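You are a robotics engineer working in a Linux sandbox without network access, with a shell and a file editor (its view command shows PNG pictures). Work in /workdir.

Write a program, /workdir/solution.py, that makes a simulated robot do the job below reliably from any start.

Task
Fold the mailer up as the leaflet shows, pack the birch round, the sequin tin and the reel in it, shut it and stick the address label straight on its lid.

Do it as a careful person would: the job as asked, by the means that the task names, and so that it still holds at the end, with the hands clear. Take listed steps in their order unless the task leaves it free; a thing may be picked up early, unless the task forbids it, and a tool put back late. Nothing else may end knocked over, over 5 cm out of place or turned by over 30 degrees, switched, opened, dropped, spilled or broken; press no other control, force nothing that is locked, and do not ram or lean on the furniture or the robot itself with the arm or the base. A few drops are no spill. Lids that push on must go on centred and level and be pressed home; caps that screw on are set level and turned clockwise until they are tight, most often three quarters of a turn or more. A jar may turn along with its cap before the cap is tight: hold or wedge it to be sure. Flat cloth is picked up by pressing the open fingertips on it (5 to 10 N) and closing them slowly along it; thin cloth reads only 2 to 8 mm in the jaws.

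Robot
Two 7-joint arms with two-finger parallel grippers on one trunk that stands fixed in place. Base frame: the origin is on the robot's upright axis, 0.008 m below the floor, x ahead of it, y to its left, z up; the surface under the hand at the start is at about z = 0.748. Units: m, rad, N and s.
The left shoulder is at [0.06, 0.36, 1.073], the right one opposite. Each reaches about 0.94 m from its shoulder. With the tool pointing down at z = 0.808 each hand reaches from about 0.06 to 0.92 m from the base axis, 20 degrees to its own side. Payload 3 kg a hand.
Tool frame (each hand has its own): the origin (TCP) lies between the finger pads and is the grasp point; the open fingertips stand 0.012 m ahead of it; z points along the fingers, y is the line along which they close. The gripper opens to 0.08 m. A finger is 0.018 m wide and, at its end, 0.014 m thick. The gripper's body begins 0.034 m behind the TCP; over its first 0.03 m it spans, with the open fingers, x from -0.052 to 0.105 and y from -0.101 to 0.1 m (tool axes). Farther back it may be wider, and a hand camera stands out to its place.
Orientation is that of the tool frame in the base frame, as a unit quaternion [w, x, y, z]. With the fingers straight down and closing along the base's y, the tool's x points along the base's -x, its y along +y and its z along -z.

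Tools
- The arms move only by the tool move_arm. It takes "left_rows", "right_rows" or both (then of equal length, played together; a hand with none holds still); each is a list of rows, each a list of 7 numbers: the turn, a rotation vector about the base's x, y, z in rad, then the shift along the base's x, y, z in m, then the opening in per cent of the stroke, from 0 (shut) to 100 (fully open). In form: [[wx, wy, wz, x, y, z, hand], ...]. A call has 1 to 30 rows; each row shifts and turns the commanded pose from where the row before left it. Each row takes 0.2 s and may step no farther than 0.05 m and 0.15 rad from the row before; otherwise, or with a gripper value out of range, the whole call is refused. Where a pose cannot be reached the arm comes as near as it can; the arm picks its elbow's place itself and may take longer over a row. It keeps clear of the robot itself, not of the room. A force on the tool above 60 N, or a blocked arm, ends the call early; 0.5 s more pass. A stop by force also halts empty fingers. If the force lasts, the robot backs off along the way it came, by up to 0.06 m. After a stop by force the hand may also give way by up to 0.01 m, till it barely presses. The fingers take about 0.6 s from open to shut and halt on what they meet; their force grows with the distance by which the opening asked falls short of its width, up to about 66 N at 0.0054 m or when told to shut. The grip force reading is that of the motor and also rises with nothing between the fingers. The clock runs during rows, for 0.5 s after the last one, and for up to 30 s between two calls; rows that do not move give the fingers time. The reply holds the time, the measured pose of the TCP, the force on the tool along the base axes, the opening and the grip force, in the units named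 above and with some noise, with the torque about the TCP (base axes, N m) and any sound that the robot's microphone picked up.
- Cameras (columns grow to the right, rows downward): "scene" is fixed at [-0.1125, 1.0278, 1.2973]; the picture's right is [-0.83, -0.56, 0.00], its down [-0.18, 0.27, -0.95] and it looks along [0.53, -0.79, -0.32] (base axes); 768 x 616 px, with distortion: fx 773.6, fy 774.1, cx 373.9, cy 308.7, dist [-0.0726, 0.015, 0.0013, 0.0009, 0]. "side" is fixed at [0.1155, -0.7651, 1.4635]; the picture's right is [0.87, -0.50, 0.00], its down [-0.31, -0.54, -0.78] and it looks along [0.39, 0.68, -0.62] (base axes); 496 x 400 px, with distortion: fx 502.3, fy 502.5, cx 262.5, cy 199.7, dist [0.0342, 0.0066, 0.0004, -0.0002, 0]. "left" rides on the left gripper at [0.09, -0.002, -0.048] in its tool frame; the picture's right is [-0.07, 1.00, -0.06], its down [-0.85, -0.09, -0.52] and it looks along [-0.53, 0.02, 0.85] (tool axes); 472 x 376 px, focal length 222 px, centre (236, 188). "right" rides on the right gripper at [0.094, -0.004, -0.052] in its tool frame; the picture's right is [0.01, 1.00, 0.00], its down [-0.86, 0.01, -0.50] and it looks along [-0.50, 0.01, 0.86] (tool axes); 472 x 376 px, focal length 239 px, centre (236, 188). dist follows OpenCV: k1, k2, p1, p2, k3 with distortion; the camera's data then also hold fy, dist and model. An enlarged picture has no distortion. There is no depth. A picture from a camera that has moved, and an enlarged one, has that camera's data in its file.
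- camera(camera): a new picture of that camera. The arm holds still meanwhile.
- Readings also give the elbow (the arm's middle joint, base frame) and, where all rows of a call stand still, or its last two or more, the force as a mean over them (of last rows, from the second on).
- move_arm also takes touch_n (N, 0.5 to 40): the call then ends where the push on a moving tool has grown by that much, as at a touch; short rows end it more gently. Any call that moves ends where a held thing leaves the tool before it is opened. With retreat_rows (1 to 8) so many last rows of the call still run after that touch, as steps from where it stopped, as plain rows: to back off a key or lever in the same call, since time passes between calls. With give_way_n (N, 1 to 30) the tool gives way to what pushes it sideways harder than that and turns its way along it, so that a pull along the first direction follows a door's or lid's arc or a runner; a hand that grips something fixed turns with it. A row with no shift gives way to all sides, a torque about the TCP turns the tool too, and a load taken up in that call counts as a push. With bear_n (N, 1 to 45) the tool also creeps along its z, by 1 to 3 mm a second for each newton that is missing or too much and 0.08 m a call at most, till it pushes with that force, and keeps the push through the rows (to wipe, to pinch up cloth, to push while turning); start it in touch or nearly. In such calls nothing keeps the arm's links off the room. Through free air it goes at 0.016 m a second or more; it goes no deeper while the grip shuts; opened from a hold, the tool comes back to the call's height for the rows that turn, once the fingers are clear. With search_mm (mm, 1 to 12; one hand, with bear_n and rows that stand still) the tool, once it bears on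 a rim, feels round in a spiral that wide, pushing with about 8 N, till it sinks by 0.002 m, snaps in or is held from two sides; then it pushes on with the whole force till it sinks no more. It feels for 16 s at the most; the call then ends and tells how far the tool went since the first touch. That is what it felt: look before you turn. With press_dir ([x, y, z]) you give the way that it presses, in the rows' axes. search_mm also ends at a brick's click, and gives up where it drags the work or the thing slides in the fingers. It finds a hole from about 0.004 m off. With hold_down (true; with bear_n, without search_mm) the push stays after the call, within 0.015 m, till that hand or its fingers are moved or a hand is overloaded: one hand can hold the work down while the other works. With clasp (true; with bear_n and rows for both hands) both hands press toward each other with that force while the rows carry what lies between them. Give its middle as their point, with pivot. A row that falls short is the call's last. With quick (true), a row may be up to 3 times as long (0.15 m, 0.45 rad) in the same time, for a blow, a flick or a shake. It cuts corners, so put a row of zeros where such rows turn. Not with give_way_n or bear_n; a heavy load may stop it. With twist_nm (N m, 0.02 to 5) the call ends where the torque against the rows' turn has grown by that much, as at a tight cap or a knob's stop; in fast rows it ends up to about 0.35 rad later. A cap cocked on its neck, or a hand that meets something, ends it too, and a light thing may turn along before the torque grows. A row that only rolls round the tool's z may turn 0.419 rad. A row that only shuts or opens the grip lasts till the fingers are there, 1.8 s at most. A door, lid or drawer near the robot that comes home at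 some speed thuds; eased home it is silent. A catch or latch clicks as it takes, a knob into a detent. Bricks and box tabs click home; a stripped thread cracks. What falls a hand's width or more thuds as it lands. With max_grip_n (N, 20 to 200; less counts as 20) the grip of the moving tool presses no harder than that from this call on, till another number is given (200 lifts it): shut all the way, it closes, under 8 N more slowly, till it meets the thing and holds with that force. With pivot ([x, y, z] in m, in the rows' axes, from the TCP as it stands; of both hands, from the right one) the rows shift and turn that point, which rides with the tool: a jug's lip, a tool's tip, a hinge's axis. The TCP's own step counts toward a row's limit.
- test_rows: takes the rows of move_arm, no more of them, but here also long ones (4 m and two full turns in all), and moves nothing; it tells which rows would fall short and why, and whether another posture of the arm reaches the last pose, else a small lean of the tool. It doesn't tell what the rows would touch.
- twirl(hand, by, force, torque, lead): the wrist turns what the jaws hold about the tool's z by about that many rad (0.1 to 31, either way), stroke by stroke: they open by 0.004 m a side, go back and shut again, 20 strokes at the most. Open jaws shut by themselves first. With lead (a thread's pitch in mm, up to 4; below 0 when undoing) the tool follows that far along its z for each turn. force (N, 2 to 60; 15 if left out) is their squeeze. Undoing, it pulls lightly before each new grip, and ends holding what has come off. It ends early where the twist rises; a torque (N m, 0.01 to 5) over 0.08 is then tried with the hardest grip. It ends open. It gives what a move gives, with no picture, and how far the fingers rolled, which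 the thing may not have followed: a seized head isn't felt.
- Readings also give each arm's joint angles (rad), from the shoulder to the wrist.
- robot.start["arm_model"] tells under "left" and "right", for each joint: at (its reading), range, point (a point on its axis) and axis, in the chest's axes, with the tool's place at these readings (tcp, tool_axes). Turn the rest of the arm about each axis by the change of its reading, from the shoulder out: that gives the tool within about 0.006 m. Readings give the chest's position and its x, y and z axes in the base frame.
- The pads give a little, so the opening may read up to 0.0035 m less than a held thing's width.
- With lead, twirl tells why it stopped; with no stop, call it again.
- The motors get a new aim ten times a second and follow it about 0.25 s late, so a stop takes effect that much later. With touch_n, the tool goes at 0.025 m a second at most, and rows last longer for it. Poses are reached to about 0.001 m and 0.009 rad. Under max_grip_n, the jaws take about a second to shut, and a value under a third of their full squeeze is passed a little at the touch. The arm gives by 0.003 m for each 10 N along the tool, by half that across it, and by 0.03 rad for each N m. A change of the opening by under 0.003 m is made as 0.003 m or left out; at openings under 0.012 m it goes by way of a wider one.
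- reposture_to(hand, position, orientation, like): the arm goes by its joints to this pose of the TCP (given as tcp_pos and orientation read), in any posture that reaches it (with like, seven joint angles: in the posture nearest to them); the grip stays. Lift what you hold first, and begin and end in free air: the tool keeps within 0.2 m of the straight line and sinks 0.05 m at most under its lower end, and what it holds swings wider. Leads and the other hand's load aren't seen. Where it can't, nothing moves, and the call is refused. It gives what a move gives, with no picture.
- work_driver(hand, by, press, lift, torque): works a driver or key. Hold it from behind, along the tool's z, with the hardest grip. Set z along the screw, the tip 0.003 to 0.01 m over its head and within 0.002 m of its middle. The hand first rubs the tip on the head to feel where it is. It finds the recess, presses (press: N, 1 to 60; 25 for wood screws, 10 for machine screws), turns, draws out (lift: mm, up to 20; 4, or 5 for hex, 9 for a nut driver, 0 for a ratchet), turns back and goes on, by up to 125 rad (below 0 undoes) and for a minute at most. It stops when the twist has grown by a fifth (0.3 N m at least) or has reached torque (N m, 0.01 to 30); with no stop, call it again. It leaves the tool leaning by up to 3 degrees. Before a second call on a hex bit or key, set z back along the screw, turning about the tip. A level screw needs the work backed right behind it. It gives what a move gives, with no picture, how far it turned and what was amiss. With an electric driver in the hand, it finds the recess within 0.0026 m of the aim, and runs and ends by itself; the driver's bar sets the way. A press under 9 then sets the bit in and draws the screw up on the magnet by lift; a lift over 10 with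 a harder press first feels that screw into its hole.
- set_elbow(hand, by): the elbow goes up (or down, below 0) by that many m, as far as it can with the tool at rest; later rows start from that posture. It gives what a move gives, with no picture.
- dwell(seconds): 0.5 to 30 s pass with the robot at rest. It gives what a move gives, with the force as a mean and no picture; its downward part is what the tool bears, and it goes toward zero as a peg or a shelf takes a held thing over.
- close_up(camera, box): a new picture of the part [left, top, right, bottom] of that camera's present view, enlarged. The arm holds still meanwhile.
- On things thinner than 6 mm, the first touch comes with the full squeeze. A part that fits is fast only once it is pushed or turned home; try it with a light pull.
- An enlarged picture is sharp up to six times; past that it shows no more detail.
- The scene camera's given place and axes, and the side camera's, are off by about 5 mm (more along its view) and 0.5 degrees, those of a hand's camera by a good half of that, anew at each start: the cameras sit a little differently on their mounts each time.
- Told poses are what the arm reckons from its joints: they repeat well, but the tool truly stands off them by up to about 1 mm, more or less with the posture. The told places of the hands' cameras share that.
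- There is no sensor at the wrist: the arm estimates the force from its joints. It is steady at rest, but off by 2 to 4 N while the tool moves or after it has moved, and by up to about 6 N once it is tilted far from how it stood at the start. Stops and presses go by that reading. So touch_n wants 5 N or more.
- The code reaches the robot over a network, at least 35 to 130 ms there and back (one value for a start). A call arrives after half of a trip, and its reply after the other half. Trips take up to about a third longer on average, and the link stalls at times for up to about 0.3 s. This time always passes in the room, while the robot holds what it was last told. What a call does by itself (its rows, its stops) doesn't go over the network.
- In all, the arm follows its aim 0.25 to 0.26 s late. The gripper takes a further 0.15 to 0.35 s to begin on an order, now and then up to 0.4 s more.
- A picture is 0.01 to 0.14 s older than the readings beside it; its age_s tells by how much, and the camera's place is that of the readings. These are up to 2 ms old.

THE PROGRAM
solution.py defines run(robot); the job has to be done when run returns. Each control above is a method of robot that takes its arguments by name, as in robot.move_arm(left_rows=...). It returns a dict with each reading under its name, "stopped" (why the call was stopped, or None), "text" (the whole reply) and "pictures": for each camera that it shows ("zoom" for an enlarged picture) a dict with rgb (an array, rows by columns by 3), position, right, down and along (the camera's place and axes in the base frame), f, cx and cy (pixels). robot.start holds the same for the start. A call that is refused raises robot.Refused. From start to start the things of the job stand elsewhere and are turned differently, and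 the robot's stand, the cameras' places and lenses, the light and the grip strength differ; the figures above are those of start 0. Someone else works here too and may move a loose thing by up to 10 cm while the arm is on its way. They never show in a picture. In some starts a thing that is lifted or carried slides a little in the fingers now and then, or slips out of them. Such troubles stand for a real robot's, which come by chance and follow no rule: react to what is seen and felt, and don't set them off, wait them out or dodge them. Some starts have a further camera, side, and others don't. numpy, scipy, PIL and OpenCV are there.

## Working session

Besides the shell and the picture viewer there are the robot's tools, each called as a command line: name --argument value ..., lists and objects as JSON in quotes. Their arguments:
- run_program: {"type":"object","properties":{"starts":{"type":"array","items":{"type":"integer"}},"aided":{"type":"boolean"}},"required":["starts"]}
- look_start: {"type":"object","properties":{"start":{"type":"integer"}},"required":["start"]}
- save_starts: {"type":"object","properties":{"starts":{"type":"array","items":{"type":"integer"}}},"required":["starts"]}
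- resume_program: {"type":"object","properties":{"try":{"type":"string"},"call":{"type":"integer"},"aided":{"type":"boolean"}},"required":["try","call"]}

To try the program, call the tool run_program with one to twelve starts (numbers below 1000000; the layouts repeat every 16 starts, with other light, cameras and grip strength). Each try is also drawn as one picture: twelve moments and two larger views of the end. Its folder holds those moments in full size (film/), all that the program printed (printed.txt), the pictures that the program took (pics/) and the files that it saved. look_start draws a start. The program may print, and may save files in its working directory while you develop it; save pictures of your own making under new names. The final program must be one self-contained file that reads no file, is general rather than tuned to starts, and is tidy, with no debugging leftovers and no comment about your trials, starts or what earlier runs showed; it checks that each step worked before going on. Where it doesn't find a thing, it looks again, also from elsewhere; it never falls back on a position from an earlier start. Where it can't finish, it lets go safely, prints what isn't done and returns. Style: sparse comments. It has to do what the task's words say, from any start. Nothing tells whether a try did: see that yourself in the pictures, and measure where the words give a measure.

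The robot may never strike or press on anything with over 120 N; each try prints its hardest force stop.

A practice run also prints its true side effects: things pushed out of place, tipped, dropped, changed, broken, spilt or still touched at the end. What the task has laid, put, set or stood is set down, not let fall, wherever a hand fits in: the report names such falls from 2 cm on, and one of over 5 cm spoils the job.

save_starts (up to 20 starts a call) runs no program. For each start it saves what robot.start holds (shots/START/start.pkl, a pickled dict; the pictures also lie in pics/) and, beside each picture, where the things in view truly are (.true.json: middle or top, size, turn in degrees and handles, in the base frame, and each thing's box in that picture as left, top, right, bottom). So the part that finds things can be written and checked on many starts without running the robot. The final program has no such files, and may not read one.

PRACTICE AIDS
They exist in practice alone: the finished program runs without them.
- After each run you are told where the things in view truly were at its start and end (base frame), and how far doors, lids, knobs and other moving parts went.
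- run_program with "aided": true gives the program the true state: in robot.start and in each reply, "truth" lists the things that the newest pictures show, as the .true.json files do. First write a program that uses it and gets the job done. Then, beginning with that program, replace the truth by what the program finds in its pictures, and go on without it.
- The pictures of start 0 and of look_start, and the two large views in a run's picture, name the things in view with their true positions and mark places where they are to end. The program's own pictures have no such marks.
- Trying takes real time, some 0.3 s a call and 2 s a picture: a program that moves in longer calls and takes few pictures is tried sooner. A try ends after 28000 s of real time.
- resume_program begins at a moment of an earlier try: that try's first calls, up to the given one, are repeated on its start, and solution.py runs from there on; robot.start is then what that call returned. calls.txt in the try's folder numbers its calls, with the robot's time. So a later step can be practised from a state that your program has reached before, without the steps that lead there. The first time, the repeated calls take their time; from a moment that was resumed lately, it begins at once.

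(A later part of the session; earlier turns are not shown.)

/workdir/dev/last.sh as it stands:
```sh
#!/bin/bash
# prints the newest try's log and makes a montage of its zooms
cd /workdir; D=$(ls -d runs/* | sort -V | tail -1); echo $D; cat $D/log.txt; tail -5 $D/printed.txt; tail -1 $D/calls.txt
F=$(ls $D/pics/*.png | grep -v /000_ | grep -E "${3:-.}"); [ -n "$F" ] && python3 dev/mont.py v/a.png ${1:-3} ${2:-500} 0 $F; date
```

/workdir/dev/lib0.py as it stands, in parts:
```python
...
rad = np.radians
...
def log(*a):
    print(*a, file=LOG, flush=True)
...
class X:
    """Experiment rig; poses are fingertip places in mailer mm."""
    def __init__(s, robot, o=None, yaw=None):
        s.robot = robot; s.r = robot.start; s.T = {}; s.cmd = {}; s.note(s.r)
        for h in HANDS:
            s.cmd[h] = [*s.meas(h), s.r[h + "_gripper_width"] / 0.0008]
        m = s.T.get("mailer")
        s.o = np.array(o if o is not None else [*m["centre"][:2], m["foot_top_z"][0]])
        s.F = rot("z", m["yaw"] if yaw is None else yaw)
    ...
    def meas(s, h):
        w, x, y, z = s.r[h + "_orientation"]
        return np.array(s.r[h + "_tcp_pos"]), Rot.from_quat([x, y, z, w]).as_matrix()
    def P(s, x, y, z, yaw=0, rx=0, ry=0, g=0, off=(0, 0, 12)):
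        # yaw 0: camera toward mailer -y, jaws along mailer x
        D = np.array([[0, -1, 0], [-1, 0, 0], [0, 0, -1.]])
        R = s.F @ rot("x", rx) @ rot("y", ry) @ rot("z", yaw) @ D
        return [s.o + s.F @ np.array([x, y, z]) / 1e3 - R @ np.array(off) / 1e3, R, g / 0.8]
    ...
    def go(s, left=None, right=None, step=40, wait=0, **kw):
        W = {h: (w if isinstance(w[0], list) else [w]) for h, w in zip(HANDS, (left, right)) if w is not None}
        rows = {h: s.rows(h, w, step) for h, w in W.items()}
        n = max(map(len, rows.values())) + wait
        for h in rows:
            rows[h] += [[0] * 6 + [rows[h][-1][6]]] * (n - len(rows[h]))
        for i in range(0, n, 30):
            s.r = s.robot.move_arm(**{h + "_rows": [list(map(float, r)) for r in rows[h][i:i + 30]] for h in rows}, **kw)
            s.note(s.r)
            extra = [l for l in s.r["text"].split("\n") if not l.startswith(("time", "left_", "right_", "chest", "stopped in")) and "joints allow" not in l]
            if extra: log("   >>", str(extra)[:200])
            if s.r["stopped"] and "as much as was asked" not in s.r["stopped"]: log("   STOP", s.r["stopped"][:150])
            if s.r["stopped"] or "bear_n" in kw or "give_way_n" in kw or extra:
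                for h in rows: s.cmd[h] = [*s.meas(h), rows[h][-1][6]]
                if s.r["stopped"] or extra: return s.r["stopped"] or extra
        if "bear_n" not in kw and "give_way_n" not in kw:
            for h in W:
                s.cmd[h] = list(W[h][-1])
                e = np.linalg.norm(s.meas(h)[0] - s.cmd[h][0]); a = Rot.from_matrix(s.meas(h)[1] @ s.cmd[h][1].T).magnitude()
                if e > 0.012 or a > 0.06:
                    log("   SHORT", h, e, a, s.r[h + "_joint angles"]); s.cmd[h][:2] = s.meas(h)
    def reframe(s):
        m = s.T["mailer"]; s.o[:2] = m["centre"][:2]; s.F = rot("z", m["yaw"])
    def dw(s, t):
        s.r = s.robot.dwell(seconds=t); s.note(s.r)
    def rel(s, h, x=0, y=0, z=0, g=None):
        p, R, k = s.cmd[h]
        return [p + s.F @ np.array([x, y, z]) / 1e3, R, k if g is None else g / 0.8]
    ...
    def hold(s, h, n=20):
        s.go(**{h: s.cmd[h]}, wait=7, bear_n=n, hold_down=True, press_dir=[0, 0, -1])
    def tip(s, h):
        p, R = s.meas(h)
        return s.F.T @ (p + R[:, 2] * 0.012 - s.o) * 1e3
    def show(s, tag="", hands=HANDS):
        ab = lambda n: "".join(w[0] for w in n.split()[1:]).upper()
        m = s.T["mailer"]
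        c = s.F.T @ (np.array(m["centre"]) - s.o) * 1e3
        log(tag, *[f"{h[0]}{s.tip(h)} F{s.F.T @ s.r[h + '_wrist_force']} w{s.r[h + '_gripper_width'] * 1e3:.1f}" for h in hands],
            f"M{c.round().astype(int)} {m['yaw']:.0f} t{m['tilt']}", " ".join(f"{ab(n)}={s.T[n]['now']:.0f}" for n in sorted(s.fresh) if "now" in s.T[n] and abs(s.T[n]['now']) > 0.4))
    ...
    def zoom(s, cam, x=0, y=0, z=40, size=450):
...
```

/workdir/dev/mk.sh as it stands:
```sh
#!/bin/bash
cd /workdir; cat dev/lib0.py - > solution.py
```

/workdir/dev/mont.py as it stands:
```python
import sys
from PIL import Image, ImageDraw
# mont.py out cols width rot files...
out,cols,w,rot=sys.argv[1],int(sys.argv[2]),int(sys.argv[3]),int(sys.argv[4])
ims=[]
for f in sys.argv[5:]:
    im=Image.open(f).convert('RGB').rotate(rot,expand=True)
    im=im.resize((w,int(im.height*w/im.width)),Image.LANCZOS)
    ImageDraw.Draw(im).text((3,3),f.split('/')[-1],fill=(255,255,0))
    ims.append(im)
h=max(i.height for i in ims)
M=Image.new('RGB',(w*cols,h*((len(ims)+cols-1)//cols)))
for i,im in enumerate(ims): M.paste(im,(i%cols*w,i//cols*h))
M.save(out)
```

run_program --starts '[10]' --aided true

```text
start 10: the program ran to its end; ended at 178 s after 85 calls; force stops 1, the hardest at 60 N; side effects: post box left inner is still touched; picture: runs/009_start10/film.png
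truly, at the start (base frame, m): mailer middle [0.479, -0.068, 0.743], turned -87.0 degrees; birch round middle [0.449, 0.339, 0.758], turned 166.0 degrees; mailer inside top [0.483, -0.068, 0.745], turned -87.0 degrees; sequin tin middle [0.525, 0.308, 0.758], turned 34.0 degrees; reel middle [0.572, 0.235, 0.759], turned 80.0 degrees; address label middle [0.481, -0.391, 0.817], turned -106.0 degrees; mailer right outer wall middle [0.486, -0.201, 0.743], turned to 0.0 degrees (shut 90.0, open 0.0); mailer right wall top middle [0.489, -0.238, 0.743], turned to 0.0 degrees (shut 90.0, open 0.0); mailer right inner wall middle [0.491, -0.276, 0.743], turned to 0.0 degrees (shut 90.0, open 0.0); mailer right back ear middle [0.58, -0.185, 0.743], turned to 0.0 degrees (shut 90.0, open 0.0); label feeder middle [0.506, -0.399, 0.779], turned -106.0 degrees; mailer right front ear middle [0.391, -0.196, 0.743], turned to -0.0 degrees (shut 90.0, open 0.0); mailer back wall middle [0.575, -0.062, 0.743], turned to -0.0 degrees (shut 90.0, open 0.0); mailer right lid wing middle [0.676, -0.169, 0.743], turned to 0.0 degrees (shut 90.0, open 0.0); goods board middle [0.512, 0.303, 0.746], turned -132.0 degrees; mailer front wall middle [0.383, -0.073, 0.743], turned to 0.0 degrees (shut 90.0, open 0.0)
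truly, at the end (base frame, m): mailer middle [0.483, -0.067, 0.743], turned -86.0 degrees; birch round middle [0.449, 0.339, 0.758], turned 166.0 degrees; mailer inside top [0.487, -0.067, 0.745], turned -86.0 degrees; sequin tin middle [0.525, 0.308, 0.758], turned 34.0 degrees; reel middle [0.572, 0.235, 0.759], turned 80.0 degrees; address label middle [0.481, -0.391, 0.817], turned -106.0 degrees; mailer left inner wall middle [0.469, 0.141, 0.743], turned to 0.5 degrees (shut 90.0, open 0.0); mailer left wall top middle [0.471, 0.103, 0.743], turned to -0.5 degrees (shut 90.0, open 0.0); mailer left outer wall middle [0.474, 0.066, 0.743], turned to 0.0 degrees (shut 90.0, open 0.0); mailer tuck flap middle [0.763, -0.048, 0.743], turned to -0.0 degrees (shut 90.0, open 0.0); mailer lid middle [0.673, -0.054, 0.743], turned to 0.0 degrees (shut 90.0, open 0.0); mailer right lid wing middle [0.681, -0.167, 0.743], turned to 0.0 degrees (shut 90.0, open 0.0); mailer left front ear middle [0.38, 0.049, 0.749], turned to -0.0 degrees (shut 90.0, open 0.0); mailer left back ear middle [0.569, 0.062, 0.743], turned to 0.0 degrees (shut 90.0, open 0.0); goods board middle [0.512, 0.303, 0.746], turned -132.0 degrees; mailer back wall middle [0.579, -0.061, 0.743], turned to -0.0 degrees (shut 90.0, open 0.0)
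truly, parts that move: mailer right outer wall turns from 90 (shut) to 0 (open) degrees: 0 at the start, 0 to 0.2 on the way, 0.2 at the end; mailer right wall top turns from 90 (shut) to 0 (open) degrees: 0 at the start, 0 to 0 on the way, -0 at the end; mailer right inner wall turns from 90 (shut) to 0 (open) degrees: 0 at the start, 0 to 0 on the way, 0 at the end; mailer right back ear turns from 90 (shut) to 0 (open) degrees: 0 at the start, 0 to 0 on the way, 0 at the end; mailer right front ear turns from 90 (shut) to 0 (open) degrees: -0 at the start, -0 to -0 on the way, -0 at the end; mailer back wall turns from 90 (shut) to 0 (open) degrees: -0 at the start, -0 to 6.1 on the way, -0 at the end; mailer right lid wing turns from 90 (shut) to 0 (open) degrees: 0 at the start, 0 to 0 on the way, 0 at the end; mailer front wall turns from 90 (shut) to 0 (open) degrees: 0 at the start, 0 to 10.7 on the way, 9.4 at the end
```

```bash
cd /workdir; dev/last.sh 1 800
```

```text
runs/009_start10
-90 57 z 14.4 [-90.2   0.1  10. ] [-1.2 -5.  21. ] at x 73 y -0
-90 65 z 27.7 [-90.    0.7  23.2] [ 0.2 -3.6 24.4] at x 63 y -3
-90 73 z 37.4 [-90.6  -0.3  33.8] [-3.3 -3.3 21.3] at x 69 y -5
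-90 85 z 50.3 [-89.7  -0.3  46.8] [ 1.8 -3.3 22.7] at x 47 y -11
-80 73 z 38.6 [-90.6   0.3  34.3] [-0.2 -0.5 20.7] at x 59 y -11
-100 73 z 37.5 [-89.5   0.   34.2] [ 1.1 -3.1 19.6] at x 45 y 1
-65 73 z 40.5 [-90.3   0.5  36.5] [-0.3 -2.1 21.4] at x 63 y -65
-115 73 z 37.4 [-89.9  -1.3  33.5] [ 1.3 -5.7 23.9] at x 63 y 21
-45 50 z 27.7 [-89.2   0.9  23.3] [-1.9  0.9 20.6] at x 88 y -55
   >> ['stops so far: 1, the hardest at 60 N']
   STOP stopped in row 2 (right hand): the force on the tool passed its limit at 60 N (the readings are from after the stop); the commanded pose is now the me
0 40 z 30.9 [-88.7  -0.6  29.6] [ 0.6 -0.8  1.3] at x 129 y 101
   >> ['stops so far: 1, the hardest at 60 N']
   >> ['stops so far: 1, the hardest at 60 N']
   >> ['stops so far: 1, the hardest at 60 N']
   >> ['stops so far: 1, the hardest at 60 N']
press l[1.4 0.5 3. ] F[-1.4 -3.7  8.4] w80.0 r[299.  -49.7 200.4] F[-1.8  1.8 -1.8] w0.0 M[0 0 1] -87 t0 
   >> ['stops so far: 1, the hardest at 60 N']
dragged l[1.5 2.5 3. ] F[ 4.2  1.6 11.7] w79.6 r[322.2  70.8 200.3] F[-2.2  1.2 -1.8] w0.0 M[21 24  1] -87 t0 
   >> ['stops so far: 1, the hardest at 60 N']
up l[-1.  -0.5 47.6] F[ 1.1 -0.4  0.8] w80.0 r[321.8  71.  200.3] F[-2.1  0.9 -1.8] w0.0 M[21 24  1] -87 t0 
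   >> ['stops so far: 1, the hardest at 60 N']
   >> ['stops so far: 1, the hardest at 60 N']
   >> ['stops so far: 1, the hardest at 60 N']
   >> ['stops so far: 1, the hardest at 60 N']
table l[-88.9  45.5   4.5] F[-4.8 -6.5 20.1] w80.0 r[  69.6 -149.8   -0.1] F[-0.3  0.6 -3. ] w0.0 M[0 0 1] -87 t0 
   >> ['stops so far: 1, the hardest at 60 N']
lift r[  69.5 -149.8   -0.1] F[-0.5  0.6 -2.9] w0.0 M[0 0 1] -87 t0 
   >> ['stops so far: 1, the hardest at 60 N']
edge r[  70.4 -143.4    1.2] F[ 0.   0.1 -1.8] w0.0 M[0 0 1] -87 t0 
   >> ['stops so far: 1, the hardest at 60 N']
a0 r[  70.5 -143.1    1.1] F[ 1.7 -2.3 -1.7] w0.0 M[0 0 1] -87 t0 
   >> ['stops so far: 1, the hardest at 60 N']
a5 r[  70.6 -142.1    4.8] F[ 3.5 -5.2 -3. ] w0.0 M[0 1 1] -87 t0 FW=3
   >> ['stops so far: 1, the hardest at 60 N']
a15 r[  71.5 -139.5   18.8] F[ 5.3 -6.9 -2.4] w0.0 M[1 2 5] -86 t3 BW=3 FW=6
   >> ['stops so far: 1, the hardest at 60 N']
a30 r[  71.4 -134.5   34.5] F[  8.3 -11.6  -1.1] w0.0 M[0 4 8] -86 t6 BW=6 FW=11
   >> ['stops so far: 1, the hardest at 60 N']
a45 r[  66.6 -116.2   51.1] F[ 0.7 -1.5 -3. ] w0.0 M[0 5 1] -86 t0 FW=9
   >> ['stops so far: 1, the hardest at 60 N']
a60 r[  69.7 -106.3   60.8] F[-0.2 -1.1 -1.1] w0.0 M[0 5 1] -86 t0 FW=9
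   >> ['stops so far: 1, the hardest at 60 N']
140 r[ 69.9 -28.5  37.8] F[ 1.   0.  -1.7] w0.0 M[0 5 1] -86 t0 FW=9
   >> ['stops so far: 1, the hardest at 60 N']
153 r[ 69.4 -20.9  27.4] F[ 0.5  0.9 -1. ] w0.0 M[0 5 1] -86 t0 FW=9
   >> ['stops so far: 1, the hardest at 60 N']
off r[  70.6 -109.7  103.6] F[-0.4  2.1 -1.7] w0.0 M[0 5 1] -86 t0 FW=9
   >> ['stops so far: 1, the hardest at 60 N']
   >> ['stops so far: 1, the hardest at 60 N']
hold2 l[-206.2   -2.     2.9] F[-0.7 -4.8 19.8] w80.0 r[ 53.4 273.8 150.8] F[ 0.9  0.1 -2.1] w80.0 M[0 0 1] -86 t0 LIW=0 LWT=-0
   >> ['stops so far: 1, the hardest at 60 N']
   >> ['stops so far: 1, the hardest at 60 N']
table l[-206.2   -2.     2.9] F[-0.9 -4.9 19.7] w80.0 r[ 49.1 302.4   7.2] F[-0.2  1.  -0.5] w40.0 M[0 0 1] -86 t0 LIW=0 LWT=-0
   >> ['stops so far: 1, the hardest at 60 N']
   >> ['stops so far: 1, the hardest at 60 N']
edge r[ 49.4 285.    8.7] F[-1.2 -0.  -0.8] w40.0 M[0 0 1] -86 t0 LIW=0 LWT=-0
   >> ['stops so far: 1, the hardest at 60 N']
a0 r[ 50.9 283.3   6.9] F[-1.8 -0.7 -0.2] w40.0 M[0 0 1] -86 t0 LIW=0 LWT=-0
   >> ['stops so far: 1, the hardest at 60 N']
a5 r[ 49.9 282.7  13.6] F[-0.  -0.1 -1.4] w40.0 M[0 0 1] -86 t0 LIW=0 LWT=-0
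   >> ['stops so far: 1, the hardest at 60 N']
a15 r[ 49.8 280.2  23.5] F[-0.7  0.1 -1.6] w40.0 M[0 0 1] -86 t0 LIW=0 LWT=-0
   >> ['stops so far: 1, the hardest at 60 N']
a30 r[ 50.6 275.2  38.5] F[-1.2  0.3 -0.7] w40.0 M[0 0 1] -86 t0 LIW=0 LWT=-0
   >> ['stops so far: 1, the hardest at 60 N']
a45 r[ 49.5 265.4  52. ] F[ 0.2  1.7 -1.2] w40.0 M[0 0 1] -86 t0 LIW=0 LWT=-0
   >> ['stops so far: 1, the hardest at 60 N']
a60 r[ 50.2 252.   61.1] F[-0.5  1.5 -1.3] w40.0 M[0 0 1] -86 t0 LIW=0 LWT=-0
85 178.0 s close_up
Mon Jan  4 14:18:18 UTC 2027
```

View /workdir/v/a.png

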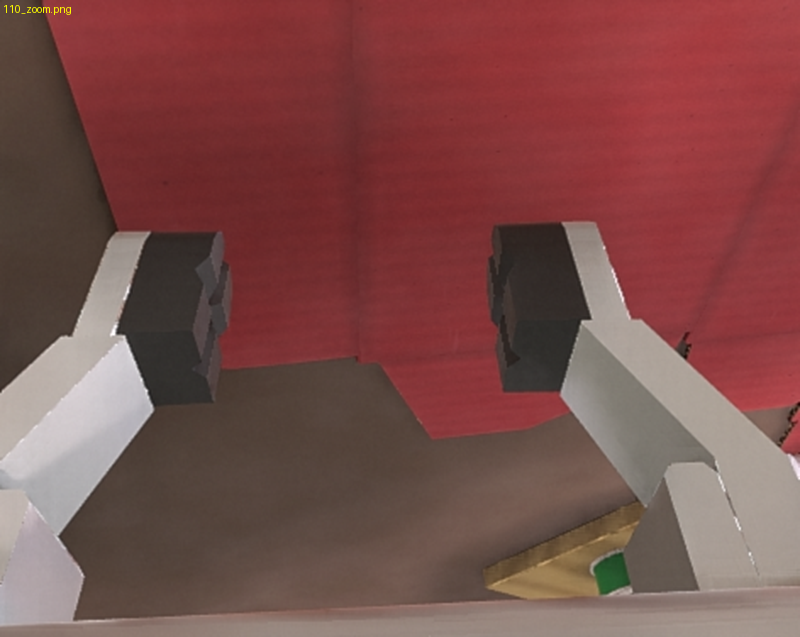

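```bash
cd /workdir; sed -i 's/"chest", "stopped in"/"chest", "stopped in", "stops so far"/' dev/lib0.py
cat >> dev/lib0.py <<'E'
    def table(s, h):
        s.go(**{h: s.cmd[h]}, wait=6, bear_n=7, press_dir=[0, 0, -1]); return s.tip(h)[2]
C=lambda a: np.cos(rad(a)); S=lambda a: np.sin(rad(a))
E
dev/mk.sh <<'E'
def run(robot):
    x=X(robot); P=x.P; R=['right']; L=['left']
    x.go(right=[P(85,33,150,90,g=80),P(85,33,60,179,g=80),P(85,33,7,179,g=80)],left=[P(-200,-150,200,-90),P(-70,-150,60,-90)]); x.hold('right',30)
    x.go(left=P(-70,-150,4,-90)); z=x.table('left'); x.show('table')
    x.go(left=P(-70,-149,z+.7,-90))
    x.go(left=P(-70,-138,z+.7,-90),step=1,touch_n=5); x.show('edge',L); y0=x.tip('left')[1]+1.5
    def at(a,r=69,lo=0): return P(-70,y0+69-r*C(a),z+.7+r*S(a)-lo,-90)
    x.go(left=[at(a) for a in (0,0,5,10,15,20,25,30,35,40)],step=7); x.show('flick',L)
    x.go(left=[at(35,80),at(10,76,10),at(10,70,10)],step=12); x.show('rel',L)
    x.go(left=[at(a,69.5+a/40,10) for a in range(10,70,10)],step=12); x.show('60',L)
    x.go(left=[at(75,70,10),at(95,68,10),at(120,58),at(140,58)],step=10); x.show('140',L)
    x.go(left=at(153,58),step=4); x.show('153',L); x.dw(4)
    x.go(left=[at(120,60),at(80,66,8),at(70,110)],step=15); x.show('off',L)
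    x.go(right=[x.rel('right',z=100),P(50,280,150,90,g=40)]); x.reframe()
    x.go(left=[P(-205,-50,110,-90,g=80),P(-205,0,110,-90,g=80),P(-205,0,8,-90,g=80)]); x.hold('left',30)
    Q=lambda y,z,g=60,rx=-4: P(30,y,z,90,rx=rx,g=g,off=(0,-g/2,12))
    x.go(right=Q(320,6)); z=x.table('right')-2.1; x.show('table')
    x.go(right=Q(319,z+.5)); x.go(right=Q(305,z+.5),step=1,touch_n=5); x.show('edge',R); y0=x.tip('right')[1]+30-1.5
    x.go(right=[Q(y0-62*(1-C(a)),z+.5+62*S(a)) for a in (0,0,5,10,15,20,30,40,50)],step=7); x.show('flick',R)
    x.go(right=[Q(y0+5,40),Q(y0+5,3)],step=12); x.show('rel',R)
    x.go(right=[Q(y0-62*(1-C(a))+a/30,z+62*S(a)-8) for a in range(10,100,10)],step=12); x.show('90',R)
    x.go(right=[Q(y0-60,35,rx=0)]+[Q(y0-60,35,g,0) for g in (50,40,30,20,10)],step=12,wait=2); x.show('in',R)
    x.go(right=P(30,y0-61,35,90),wait=5,max_grip_n=40); x.show('pinch',R); Y=y0-61-189
    def ch(b,l,lean=0):
        return P(30,Y+69*C(b)+120*C(b+l),1.5+69*S(b)+120*S(b+l),90,rx=lean,off=(0,0,12+33.5))
    for c in ((8,12),(25,25),(45,30),(70,35),(90,35,20),(70,20,0),(45,0,0),(35,0,0),(45,-20,0),(60,-35,0),(80,-50,0),(100,-60,0)):
        x.go(right=ch(*c),step=8); x.show(str(c),R)
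        if np.linalg.norm(x.r['right_wrist_force'])>15: break
    x.zoom('side',0,100,80,500)
E
```

```text
(no output)
```

run_program --starts '[10]' --aided true

```text
start 10: the program ran to its end; ended at 86 s after 38 calls; force stops 0; side effects: post box left inner is still touched; picture: runs/010_start10/film.png
truly, at the start (base frame, m): mailer middle [0.479, -0.068, 0.743], turned -87.0 degrees; birch round middle [0.449, 0.339, 0.758], turned 166.0 degrees; mailer inside top [0.483, -0.068, 0.745], turned -87.0 degrees; sequin tin middle [0.525, 0.308, 0.758], turned 34.0 degrees; reel middle [0.572, 0.235, 0.759], turned 80.0 degrees; address label middle [0.481, -0.391, 0.817], turned -106.0 degrees; mailer right outer wall middle [0.486, -0.201, 0.743], turned to 0.0 degrees (shut 90.0, open 0.0); mailer right wall top middle [0.489, -0.238, 0.743], turned to 0.0 degrees (shut 90.0, open 0.0); mailer right inner wall middle [0.491, -0.276, 0.743], turned to 0.0 degrees (shut 90.0, open 0.0); mailer right back ear middle [0.58, -0.185, 0.743], turned to 0.0 degrees (shut 90.0, open 0.0); label feeder middle [0.506, -0.399, 0.779], turned -106.0 degrees; mailer right front ear middle [0.391, -0.196, 0.743], turned to -0.0 degrees (shut 90.0, open 0.0); mailer back wall middle [0.575, -0.062, 0.743], turned to -0.0 degrees (shut 90.0, open 0.0); mailer right lid wing middle [0.676, -0.169, 0.743], turned to 0.0 degrees (shut 90.0, open 0.0); goods board middle [0.512, 0.303, 0.746], turned -132.0 degrees; mailer front wall middle [0.383, -0.073, 0.743], turned to 0.0 degrees (shut 90.0, open 0.0)
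truly, at the end (base frame, m): mailer middle [0.479, -0.068, 0.743], turned -87.0 degrees; birch round middle [0.449, 0.339, 0.758], turned 166.0 degrees; mailer inside top [0.483, -0.068, 0.745], turned -87.0 degrees; sequin tin middle [0.525, 0.308, 0.758], turned 34.0 degrees; reel middle [0.572, 0.235, 0.759], turned 80.0 degrees; address label middle [0.481, -0.391, 0.817], turned -106.0 degrees; mailer left inner wall middle [0.467, 0.14, 0.743], turned to 0.2 degrees (shut 90.0, open 0.0); mailer left wall top middle [0.469, 0.103, 0.743], turned to -0.2 degrees (shut 90.0, open 0.0); mailer left outer wall middle [0.471, 0.065, 0.743], turned to -0.0 degrees (shut 90.0, open 0.0); mailer left back ear middle [0.566, 0.06, 0.743], turned to -0.0 degrees (shut 90.0, open 0.0); mailer left front ear middle [0.377, 0.049, 0.743], turned to -0.0 degrees (shut 90.0, open 0.0); goods board middle [0.512, 0.303, 0.746], turned -132.0 degrees; mailer lid middle [0.669, -0.057, 0.743], turned to -0.0 degrees (shut 90.0, open 0.0); mailer back wall middle [0.575, -0.062, 0.743], turned to 0.0 degrees (shut 90.0, open 0.0); mailer right lid wing middle [0.676, -0.169, 0.743], turned to 0.0 degrees (shut 90.0, open 0.0); mailer left lid wing middle [0.663, 0.056, 0.743], turned to 0.0 degrees (shut 90.0, open 0.0)
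truly, parts that move: mailer right outer wall turns from 90 (shut) to 0 (open) degrees: 0 at the start, 0 to 0 on the way, -0 at the end; mailer right wall top turns from 90 (shut) to 0 (open) degrees: 0 at the start, 0 to 0.1 on the way, 0.1 at the end; mailer right inner wall turns from 90 (shut) to 0 (open) degrees: 0 at the start, 0 to 0 on the way, -0 at the end; mailer right back ear turns from 90 (shut) to 0 (open) degrees: 0 at the start, 0 to 0 on the way, 0 at the end; mailer right front ear turns from 90 (shut) to 0 (open) degrees: -0 at the start, -0 to -0 on the way, 0 at the end; mailer back wall turns from 90 (shut) to 0 (open) degrees: -0 at the start, -0 to -0 on the way, 0 at the end; mailer right lid wing turns from 90 (shut) to 0 (open) degrees: 0 at the start, 0 to 0 on the way, 0 at the end; mailer front wall turns from 90 (shut) to 0 (open) degrees: 0 at the start, 0 to 0 on the way, -0 at the end
```

```bash
cd /workdir; dev/last.sh 1 600
```

```text
runs/010_start10
table l[ -70.3 -150.2    0.2] F[-0.6 -0.7  8.2] w0.0 r[85.7 33.7  2.5] F[ 5.2 -7.7 29.9] w79.6 M[0 0 1] -87 t0 
edge l[ -69.9 -148.8    0. ] F[0.8 1.4 1.7] w0.0 M[0 0 1] -87 t0 
flick l[ -70.6 -132.4   43.1] F[ 1.4 -0.8  0.1] w0.0 M[0 0 1] -87 t0 
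rel l[ -70.  -147.8    0.9] F[ 0.7 -1.2  1.6] w0.0 M[0 0 1] -87 t0 
60 l[ -70.1 -114.9   50.4] F[-0.1 -0.5  1.4] w0.0 M[0 0 1] -87 t0 
140 l[-70.9 -34.5  36.4] F[ 0.2 -1.4  0.9] w0.0 M[0 0 1] -87 t0 
153 l[-70.6 -27.5  25.4] F[ 0.9 -1.4  1.1] w0.0 M[0 0 1] -87 t0 
off l[ -71.1 -116.4  102.3] F[ 0.5 -0.2  0.5] w0.0 M[0 0 1] -87 t0 
   SHORT right 0.01208771777150753 0.011838072053061187 [0.293, 0.819, 0.077, 1.302, -0.058, 1.026, -1.237]
table l[-206.     0.3    2.9] F[-6.1 -8.9 30.7] w79.6 r[ 29.8 289.5   2.4] F[ 1.6 -5.4  7. ] w59.2 M[0 0 1] -87 t0 
edge r[ 29.8 289.2   2.7] F[ 0.3 -0.1 -0.6] w60.0 M[0 0 1] -87 t0 
flick r[ 30.3 265.3  50.6] F[-0.4  0.3 -2.4] w60.0 M[0 0 1] -87 t0 
rel r[ 30.2 292.    5.3] F[-0.8 -1.1  1.2] w60.0 M[0 0 1] -87 t0 
90 r[ 29.2 228.9  55.6] F[-0.6  0.2 -1.3] w60.0 M[0 0 1] -87 t0 
in r[ 29.  253.1  34.2] F[-1.  -0.  -1.2] w9.6 M[0 0 1] -87 t0 
pinch r[ 29.9 257.1  33.6] F[-0.4 -0.9 -1. ] w0.0 M[0 0 1] -87 t0 
(8, 12) r[ 30.  249.4  84.1] F[-1.4 -0.2 -1.3] w0.0 M[0 0 1] -87 t0 
(25, 25) r[ 29.5 206.9 154.4] F[ 0.7  1.  -2.1] w0.0 M[0 0 1] -87 t0 
(45, 30) r[ 29.4 147.3 198.7] F[-2.5  0.9 -0.8] w0.0 M[0 0 1] -87 t0 
(70, 35) r[ 29.6  59.3 214.9] F[-0.4  1.1 -1.8] w0.0 M[0 0 1] -87 t0 
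(90, 35, 20) r[ 29.4 -13.6 199. ] F[-0.5  0.  -3.1] w0.0 M[0 0 1] -87 t0 
(70, 20, 0) r[ 30.3  90.2 217.6] F[-0.8 -0.4 -2.3] w0.0 M[0 0 1] -87 t0 
(45, 0, 0) r[ 29.1 200.6 167.1] F[-2.1 -0.5 -1.4] w0.0 M[0 0 1] -87 t0 
(35, 0, 0) r[ 29.6 221.7 141.8] F[-3. -0. -2.] w0.0 M[0 0 1] -87 t0 
(45, -20, 0) r[ 29.2 225.1 132.7] F[-1.5  0.9 -1.4] w0.0 M[0 0 1] -87 t0 
(60, -35, 0) r[ 29.  210.4 143.9] F[-0.4  0.2 -0.8] w0.0 M[0 0 1] -87 t0 
(80, -50, 0) r[ 28.5 182.4 161.8] F[-0.4  1.4 -1.7] w0.0 M[0 0 1] -87 t0 
(100, -60, 0) r[ 29.5 146.7 178.3] F[ 0.9  1.3 -1.8] w0.0 M[0 0 1] -87 t0 
38 86.1 s close_up
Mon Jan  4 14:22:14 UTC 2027
```

View /workdir/v/a.png

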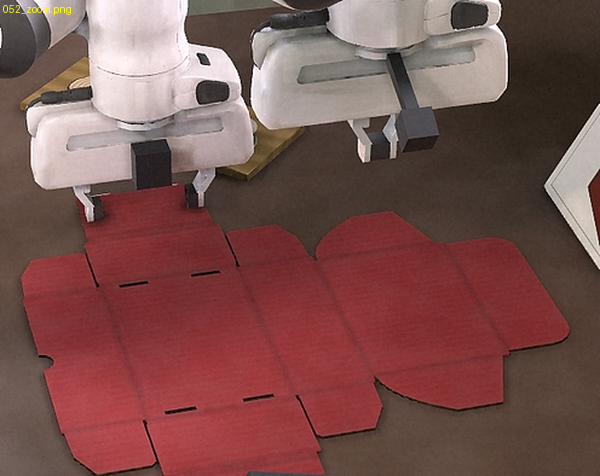

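```bash
cd /workdir; python3 - <<'E'
s=open('dev/lib0.py').read()
s=s.replace('''        s.go(**{h: s.cmd[h]}, wait=6, bear_n=7, press_dir=[0, 0, -1]); return s.tip(h)[2]''','''        s.go(**{h: s.rel(h, z=-14)}, step=1.5, touch_n=8); return s.tip(h)[2]
    def free(s, h, z=35):
        s.go(**{h: s.rel(h, z=z)}, wait=1); s.cmd[h][:2] = s.meas(h)''').replace("e > 0.012","e > 0.02")
open('dev/lib0.py','w').write(s)
r=open('solution.py').read(); r=r[r.index('def run('):]
r=r.replace("    x.go(right=[x.rel('right',z=100)","    x.free('right'); x.go(right=[x.rel('right',z=80)")
r=r.replace("x.show('rel',L)","x.show('rel',L); assert x.T['mailer front wall']['now']>5")
open('solution.py','w').write(s+r)
E
```

```text
(no output)
```

run_program --starts '[10]' --aided true

```text
start 10: the program crashed; ended at 19 s after 8 calls; force stops 0; side effects: post box is still touched; post box front is still touched; post box right side is still touched; picture: runs/011_start10/film.png
truly, at the start (base frame, m): mailer middle [0.479, -0.068, 0.743], turned -87.0 degrees; birch round middle [0.449, 0.339, 0.758], turned 166.0 degrees; mailer inside top [0.483, -0.068, 0.745], turned -87.0 degrees; sequin tin middle [0.525, 0.308, 0.758], turned 34.0 degrees; reel middle [0.572, 0.235, 0.759], turned 80.0 degrees; address label middle [0.481, -0.391, 0.817], turned -106.0 degrees; mailer right outer wall middle [0.486, -0.201, 0.743], turned to 0.0 degrees (shut 90.0, open 0.0); mailer right wall top middle [0.489, -0.238, 0.743], turned to 0.0 degrees (shut 90.0, open 0.0); mailer right inner wall middle [0.491, -0.276, 0.743], turned to 0.0 degrees (shut 90.0, open 0.0); mailer right back ear middle [0.58, -0.185, 0.743], turned to 0.0 degrees (shut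 90.0, open 0.0); label feeder middle [0.506, -0.399, 0.779], turned -106.0 degrees; mailer right front ear middle [0.391, -0.196, 0.743], turned to -0.0 degrees (shut 90.0, open 0.0); mailer back wall middle [0.575, -0.062, 0.743], turned to -0.0 degrees (shut 90.0, open 0.0); mailer right lid wing middle [0.676, -0.169, 0.743], turned to 0.0 degrees (shut 90.0, open 0.0); goods board middle [0.512, 0.303, 0.746], turned -132.0 degrees; mailer front wall middle [0.383, -0.073, 0.743], turned to 0.0 degrees (shut 90.0, open 0.0)
truly, at the end (base frame, m): mailer middle [0.479, -0.068, 0.743], turned -87.0 degrees; birch round middle [0.449, 0.339, 0.758], turned 166.0 degrees; mailer inside top [0.483, -0.068, 0.745], turned -87.0 degrees; sequin tin middle [0.525, 0.308, 0.758], turned 34.0 degrees; reel middle [0.572, 0.235, 0.759], turned 80.0 degrees; address label middle [0.481, -0.391, 0.817], turned -106.0 degrees; mailer right outer wall middle [0.487, -0.201, 0.743], turned to -0.0 degrees (shut 90.0, open 0.0); mailer left front ear middle [0.377, 0.049, 0.745], turned to 0.0 degrees (shut 90.0, open 0.0); mailer right back ear middle [0.58, -0.185, 0.743], turned to 0.0 degrees (shut 90.0, open 0.0); mailer front wall middle [0.383, -0.073, 0.745], turned to 2.7 degrees (shut 90.0, open 0.0); mailer right wall top middle [0.489, -0.238, 0.743], turned to 0.1 degrees (shut 90.0, open 0.0); mailer back wall middle [0.575, -0.062, 0.743], turned to 0.0 degrees (shut 90.0, open 0.0); mailer right inner wall middle [0.491, -0.276, 0.743], turned to -0.0 degrees (shut 90.0, open 0.0); mailer right front ear middle [0.391, -0.195, 0.745], turned to 0.0 degrees (shut 90.0, open 0.0); mailer left outer wall middle [0.471, 0.065, 0.743], turned to 0.0 degrees (shut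 90.0, open 0.0); mailer right lid wing middle [0.676, -0.169, 0.743], turned to 0.0 degrees (shut 90.0, open 0.0)
truly, parts that move: mailer right outer wall turns from 90 (shut) to 0 (open) degrees: 0 at the start, 0 to 0 on the way, -0 at the end; mailer right wall top turns from 90 (shut) to 0 (open) degrees: 0 at the start, 0 to 0.1 on the way, 0.1 at the end; mailer right inner wall turns from 90 (shut) to 0 (open) degrees: 0 at the start, 0 to 0 on the way, -0 at the end; mailer right back ear turns from 90 (shut) to 0 (open) degrees: 0 at the start, 0 to 0 on the way, 0 at the end; mailer right front ear turns from 90 (shut) to 0 (open) degrees: -0 at the start, -0 to -0 on the way, 0 at the end; mailer back wall turns from 90 (shut) to 0 (open) degrees: -0 at the start, -0 to -0 on the way, 0 at the end; mailer right lid wing turns from 90 (shut) to 0 (open) degrees: 0 at the start, 0 to 0 on the way, 0 at the end; mailer front wall turns from 90 (shut) to 0 (open) degrees: 0 at the start, 0 to 3.3 on the way, 2.7 at the end
Traceback (most recent call last):
  File "solution.py", line 110, in run
    x.go(left=[at(35,80),at(10,76,10),at(10,70,10)],step=12); x.show('rel',L); assert x.T['mailer front wall']['now']>5
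                                                                                      ^^^^^^^^^^^^^^^^^^^^^^^^^^^^^^^^^
AssertionError
```

```bash
cd /workdir; dev/last.sh 1 600
```

```text
runs/011_start10
table l[ -69.7 -150.6    0.2] F[ 0.9 -1.8  4.9] w0.0 r[86.  33.2  2.7] F[  5.  -10.   30.8] w80.0 M[0 0 1] -87 t0 
edge l[ -70.6 -144.4    0.8] F[ 1.   0.3 -0.1] w0.0 M[0 0 1] -87 t0 
flick l[ -70.  -126.3   45.7] F[0.4 0.6 1.4] w0.0 M[0 0 1] -87 t0 FW=3
rel l[ -70.4 -143.8    2.4] F[-1.6 -4.9  2. ] w0.0 M[0 0 1] -87 t0 FW=3
  File "solution.py", line 110, in run
    x.go(left=[at(35,80),at(10,76,10),at(10,70,10)],step=12); x.show('rel',L); assert x.T['mailer front wall']['now']>5
                                                                                      ^^^^^^^^^^^^^^^^^^^^^^^^^^^^^^^^^
AssertionError
8 18.8 s move_arm
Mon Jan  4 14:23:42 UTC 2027
```

View /workdir/v/a.png

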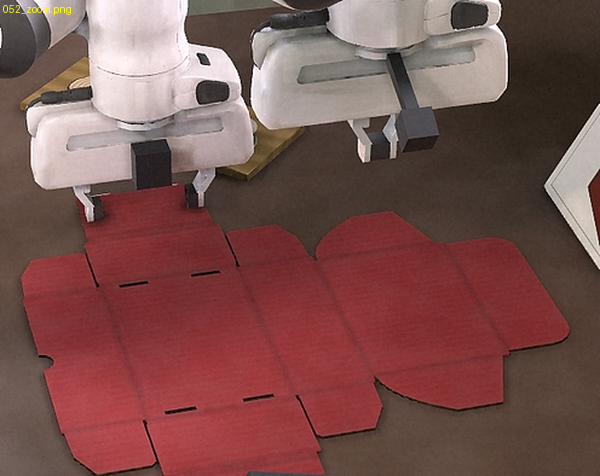

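```bash
cd /workdir; python3 - <<'E'
r=open('solution.py').read()
r=r.replace("[1]+1.5","[1]+3").replace("+30-1.5","+30-3")
r=r.replace("    x.go(left=[at(a) for a in (0,0,5,10,15,20,25,30,35,40)],step=7); x.show('flick',L)","    for aa in ((0,),(3,),(6,10),(15,20),(25,30),(35,40)): x.go(left=[at(a) for a in aa],step=7); x.show('flick',L)")
r=r.replace("    x.go(right=[Q(y0-62*(1-C(a)),z+.5+62*S(a)) for a in (0,0,5,10,15,20,30,40,50)],step=7)","    for aa in ((0,),(3,),(6,10),(15,20),(25,30),(35,40,50)): x.go(right=[Q(y0-62*(1-C(a)),z+.5+62*S(a)) for a in aa],step=7)")
open('solution.py','w').write(r)
E
```

```text
(no output)
```

run_program --starts '[10]' --aided true

```text
start 10: the program ran to its end; ended at 97 s after 49 calls; force stops 0; side effects: post box left inner is still touched; picture: runs/012_start10/film.png
truly, at the start (base frame, m): mailer middle [0.479, -0.068, 0.743], turned -87.0 degrees; birch round middle [0.449, 0.339, 0.758], turned 166.0 degrees; mailer inside top [0.483, -0.068, 0.745], turned -87.0 degrees; sequin tin middle [0.525, 0.308, 0.758], turned 34.0 degrees; reel middle [0.572, 0.235, 0.759], turned 80.0 degrees; address label middle [0.481, -0.391, 0.817], turned -106.0 degrees; mailer right outer wall middle [0.486, -0.201, 0.743], turned to 0.0 degrees (shut 90.0, open 0.0); mailer right wall top middle [0.489, -0.238, 0.743], turned to 0.0 degrees (shut 90.0, open 0.0); mailer right inner wall middle [0.491, -0.276, 0.743], turned to 0.0 degrees (shut 90.0, open 0.0); mailer right back ear middle [0.58, -0.185, 0.743], turned to 0.0 degrees (shut 90.0, open 0.0); label feeder middle [0.506, -0.399, 0.779], turned -106.0 degrees; mailer right front ear middle [0.391, -0.196, 0.743], turned to -0.0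 degrees (shut 90.0, open 0.0); mailer back wall middle [0.575, -0.062, 0.743], turned to -0.0 degrees (shut 90.0, open 0.0); mailer right lid wing middle [0.676, -0.169, 0.743], turned to 0.0 degrees (shut 90.0, open 0.0); goods board middle [0.512, 0.303, 0.746], turned -132.0 degrees; mailer front wall middle [0.383, -0.073, 0.743], turned to 0.0 degrees (shut 90.0, open 0.0)
truly, at the end (base frame, m): mailer middle [0.478, -0.068, 0.743], turned -87.0 degrees; birch round middle [0.449, 0.339, 0.758], turned 166.0 degrees; mailer inside top [0.482, -0.068, 0.745], turned -87.0 degrees; sequin tin middle [0.525, 0.308, 0.758], turned 34.0 degrees; reel middle [0.572, 0.235, 0.759], turned 80.0 degrees; address label middle [0.481, -0.391, 0.817], turned -106.0 degrees; mailer left inner wall middle [0.468, 0.14, 0.743], turned to 0.3 degrees (shut 90.0, open 0.0); mailer left wall top middle [0.47, 0.103, 0.743], turned to -0.2 degrees (shut 90.0, open 0.0); mailer left outer wall middle [0.472, 0.065, 0.743], turned to -0.0 degrees (shut 90.0, open 0.0); mailer left front ear middle [0.398, 0.049, 0.776], turned to -24.6 degrees (shut 90.0, open 0.0); mailer left back ear middle [0.567, 0.059, 0.743], turned to -0.0 degrees (shut 90.0, open 0.0); goods board middle [0.512, 0.303, 0.746], turned -132.0 degrees; mailer back wall middle [0.574, -0.063, 0.743], turned to -0.0 degrees (shut 90.0, open 0.0); mailer lid middle [0.668, -0.059, 0.743], turned to 0.1 degrees (shut 90.0, open 0.0); mailer left lid wing middle [0.664, 0.054, 0.743], turned to -0.0 degrees (shut 90.0, open 0.0); mailer right lid wing middle [0.674, -0.172, 0.743], turned to -0.0 degrees (shut 90.0, open 0.0)
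truly, parts that move: mailer right outer wall turns from 90 (shut) to 0 (open) degrees: 0 at the start, 0 to 0 on the way, -0 at the end; mailer right wall top turns from 90 (shut) to 0 (open) degrees: 0 at the start, 0 to 0.1 on the way, 0.1 at the end; mailer right inner wall turns from 90 (shut) to 0 (open) degrees: 0 at the start, 0 to 0 on the way, -0 at the end; mailer right back ear turns from 90 (shut) to 0 (open) degrees: 0 at the start, 0 to 0 on the way, 0 at the end; mailer right front ear turns from 90 (shut) to 0 (open) degrees: -0 at the start, -49.8 to -0 on the way, -24.6 at the end; mailer back wall turns from 90 (shut) to 0 (open) degrees: -0 at the start, -0 to -0 on the way, -0 at the end; mailer right lid wing turns from 90 (shut) to 0 (open) degrees: 0 at the start, 0 to 0 on the way, -0 at the end; mailer front wall turns from 90 (shut) to 0 (open) degrees: 0 at the start, 0 to 152.6 on the way, 88 at the end
```

```bash
cd /workdir; sed -i 's/tail -5 $D\/printed.txt; //' dev/last.sh; dev/last.sh 1 600
```

```text
runs/012_start10
table l[ -69.7 -150.6    0.2] F[ 0.9 -1.8  4.9] w0.0 r[86.  33.2  2.7] F[  5.  -10.   30.8] w80.0 M[0 0 1] -87 t0 
edge l[ -70.6 -144.4    0.8] F[ 1.   0.3 -0.1] w0.0 M[0 0 1] -87 t0 
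flick l[ -70.6 -143.8    0.8] F[ 1.6 -6.9  0.8] w0.0 M[0 0 1] -87 t0 
flick l[ -70.7 -143.7    3.4] F[ 2.  -6.5 -0.2] w0.0 M[0 0 1] -87 t0 FW=2
flick l[ -70.6 -142.5   10.8] F[-1.2 -6.  -1.1] w0.0 M[0 0 1] -87 t0 FW=8
flick l[ -70.8 -139.7   23. ] F[-1.2 -7.  -0.6] w0.0 M[0 0 1] -87 t0 FW=19
flick l[ -71.1 -134.8   34.4] F[-1.3 -7.   0.7] w0.0 M[0 0 1] -87 t0 FW=29
flick l[ -71.2 -128.1   44.2] F[-1.5 -7.3  2.1] w0.0 M[0 0 1] -87 t0 FW=39
rel l[ -70.1 -141.4    3.1] F[ 1.2 -3.1  0.5] w0.0 M[0 0 1] -87 t0 FW=14
60 l[ -70.5 -107.7   52. ] F[ 0.7 -3.3 -0.7] w0.0 M[0 0 1] -87 t0 FW=62
140 l[-70.  -30.   39.8] F[ -1.4 -10.2   6.5] w0.0 M[0 0 1] -87 t0 FW=140 LFE=-8 RFE=-8
153 l[-70.1 -23.7  31.5] F[ -2.2 -14.3  12.1] w0.0 M[0 0 1] -87 t0 FW=149 LFE=-34 RFE=-34
off l[ -70.9 -109.2  104. ] F[ 1.2 -0.7 -0.1] w0.0 M[-1  1  1] -87 t0 FW=88 LFE=-25 RFE=-25
table l[-205.7    2.1    2.8] F[-5.5 -6.6 29.7] w80.0 r[ 30.1 290.2   2.6] F[-0.4  0.   1.3] w60.0 M[1 0 1] -87 t0 LFE=-25
edge r[ 31.1 282.5   3. ] F[-0.4  4.2  1.3] w60.0 M[1 0 1] -87 t0 LFE=-25
flick r[ 31.  282.1   3. ] F[ 0.3  9.5 -0.1] w60.8 M[1 0 1] -87 t0 LFE=-25
flick r[ 30.9 282.1   6.9] F[0.1 8.1 0. ] w60.8 M[1 0 1] -87 t0 LFE=-25 L=1
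flick r[ 31.3 281.3  14.4] F[-0.6  9.1 -0.1] w60.8 M[ 1 -1  1] -87 t0 LFE=-25 L=2
flick r[ 31.6 279.9  25.8] F[ 1.7 12.3 -0.5] w61.2 M[ 1 -1  1] -87 t0 LFE=-25 L=4 TF=2
flick r[ 32.6 276.5  37.2] F[ 1.6 14.6  0.6] w61.6 M[ 1 -2  1] -87 t0 LFE=-25 L=6 TF=6
flick r[ 29.8 257.3  50.7] F[-0.7  0.6 -1.6] w60.0 M[ 1 -2  1] -87 t0 LFE=-25
rel r[ 29.3 284.7   5.2] F[-1.  -0.3 -0.9] w60.0 M[ 1 -2  1] -87 t0 LFE=-25
90 r[ 29.8 220.6  56.8] F[ 0.2  0.1 -1.9] w60.0 M[ 1 -2  1] -87 t0 LFE=-25
in r[ 30.1 244.4  34.4] F[-1.3 -1.3 -1.7] w9.6 M[ 1 -2  1] -87 t0 LFE=-25
pinch r[ 29.5 248.   34.8] F[-1.2 -0.  -2.1] w0.0 M[ 1 -2  1] -87 t0 LFE=-25
(8, 12) r[ 30.2 240.4  85. ] F[-0.6  0.3 -2.5] w0.0 M[ 1 -2  1] -87 t0 LFE=-25
(25, 25) r[ 30.  198.6 155.8] F[-0.3 -0.5 -1.9] w0.0 M[ 1 -2  1] -87 t0 LFE=-25
(45, 30) r[ 29.9 138.2 199.3] F[-0.5  0.9 -2.5] w0.0 M[ 1 -2  1] -87 t0 FW=88 LFE=-25
(70, 35) r[ 30.6  51.7 215.2] F[-0.2  1.7 -1.7] w0.0 M[ 1 -2  1] -87 t0 FW=88 LFE=-25
(90, 35, 20) r[ 30.5 -21.7 199.2] F[ 0.1  2.6 -0.8] w0.0 M[ 1 -2  1] -87 t0 FW=88 LFE=-25 RFE=-25
(70, 20, 0) r[ 30.2  81.5 217.7] F[ 0.2 -0.7 -2.9] w0.0 M[ 1 -2  1] -87 t0 FW=88 LFE=-25
(45, 0, 0) r[ 29.5 192.8 167.1] F[-2.  -0.8 -1.8] w0.0 M[ 1 -2  1] -87 t0 LFE=-25
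(35, 0, 0) r[ 29.1 214.  141.9] F[-2.1 -0.3 -1.3] w0.0 M[ 1 -2  1] -87 t0 LFE=-25
(45, -20, 0) r[ 29.2 216.6 132.7] F[-1.4  0.3 -1.6] w0.0 M[ 1 -2  1] -87 t0 LFE=-25
(60, -35, 0) r[ 29.3 202.4 143.6] F[ 0.4  2.3 -3. ] w0.0 M[ 1 -2  1] -87 t0 LFE=-25
(80, -50, 0) r[ 29.5 174.2 160.9] F[-0.  -0.5 -1.4] w0.0 M[ 1 -2  1] -87 t0 LFE=-25
(100, -60, 0) r[ 29.2 138.4 178.5] F[ 0.7 -0.  -2.3] w0.0 M[ 1 -2  1] -87 t0 LFE=-25
49 96.7 s close_up
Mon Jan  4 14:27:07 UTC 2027
```

```bash
cd /workdir; sed -n 15,22p runs/012_start10/calls.txt; sed -i 's/        log(tag, \*\[f/        log(s.robot.n, tag, *[f/; s/s.robot = robot; s.r = robot.start/s.robot = Count(robot); s.r = robot.start/' dev/lib0.py; cat >> dev/lib0.py <<'E'
class Count:
    def __init__(s, r): s.r = r; s.n = 0; s.start = r.start
    def __getattr__(s, k):
        s.n += 1; return getattr(s.r, k)
E
dev/mk.sh <<'E'
def run(robot):
    x=X(robot); P=x.P; R=['right']; L=['left']
    x.go(left=[P(-205,-50,160,-90,g=60),P(-205,190,120,-90,g=60),P(-80,195,60,-90,g=60),P(-80,195,8,-90,g=60)]); x.hold('left',30)
    Q=lambda y,z,g=60,rx=-4: P(45,y,z,90,rx=rx,g=g,off=(0,-g/2,12))
    x.go(right=Q(320,8)); z=x.table('right')-2.1; x.show('table')
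    x.go(right=Q(319,z+.5)); x.go(right=Q(305,z+.5),step=1,touch_n=5); x.show('edge',R); y0=x.tip('right')[1]+30-3
    for aa in ((0,),(3,6,10,15,20),(25,30,35,40,50)): x.go(right=[Q(y0-62*(1-C(a)),z+.5+62*S(a)) for a in aa],step=7); x.show('flick',R)
    x.go(right=[Q(y0+8,40),Q(y0+8,3)],step=12); x.show('rel',R); assert x.T['mailer tuck flap']['now']>5
    log(x.T['mailer tuck flap'])
    x.go(right=[Q(y0+2-62*(1-C(a))+a/30,z+62*S(a)-8) for a in range(10,100,10)],step=12); x.show('90',R)
    x.go(right=[Q(y0-57,35,rx=0)]+[Q(y0-57,35,g,0) for g in (50,40,30,20,10)],step=12,wait=2); x.show('in',R)
    x.go(right=P(45,y0-58.5,35,90),wait=5,max_grip_n=40); x.show('pinch',R); Y=y0-58.5-189
    x.free('left'); x.go(left=[P(-205,100,120,-90,g=80),P(-205,0,120,-90,g=80),P(-205,0,8,-90,g=80)]); x.hold('left',30)
    def ch(b,l,lean=0):
        return P(45,Y+69*C(b)+120*C(b+l),1.5+69*S(b)+120*S(b+l),90,rx=lean,off=(0,0,12+33.5))
    for c in ((8,12),(25,25),(45,30),(70,35),(90,35,20),(70,20,0),(45,0,0),(35,0,0),(45,-20,0),(60,-35,0),(80,-50,0),(100,-60,0),(120,-70),(140,-80)):
        x.go(right=ch(*c),step=8); x.show(str(c),R)
        if np.linalg.norm(x.r['right_wrist_force'])>15: break
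    x.zoom('side',0,100,80,500)
E
```

```text
15 27.5 s move_arm
16 28.9 s move_arm
17 33.5 s dwell
18 36.3 s move_arm
19 37.3 s move_arm
20 41.0 s move_arm
21 43.4 s move_arm
22 45.6 s move_arm
```

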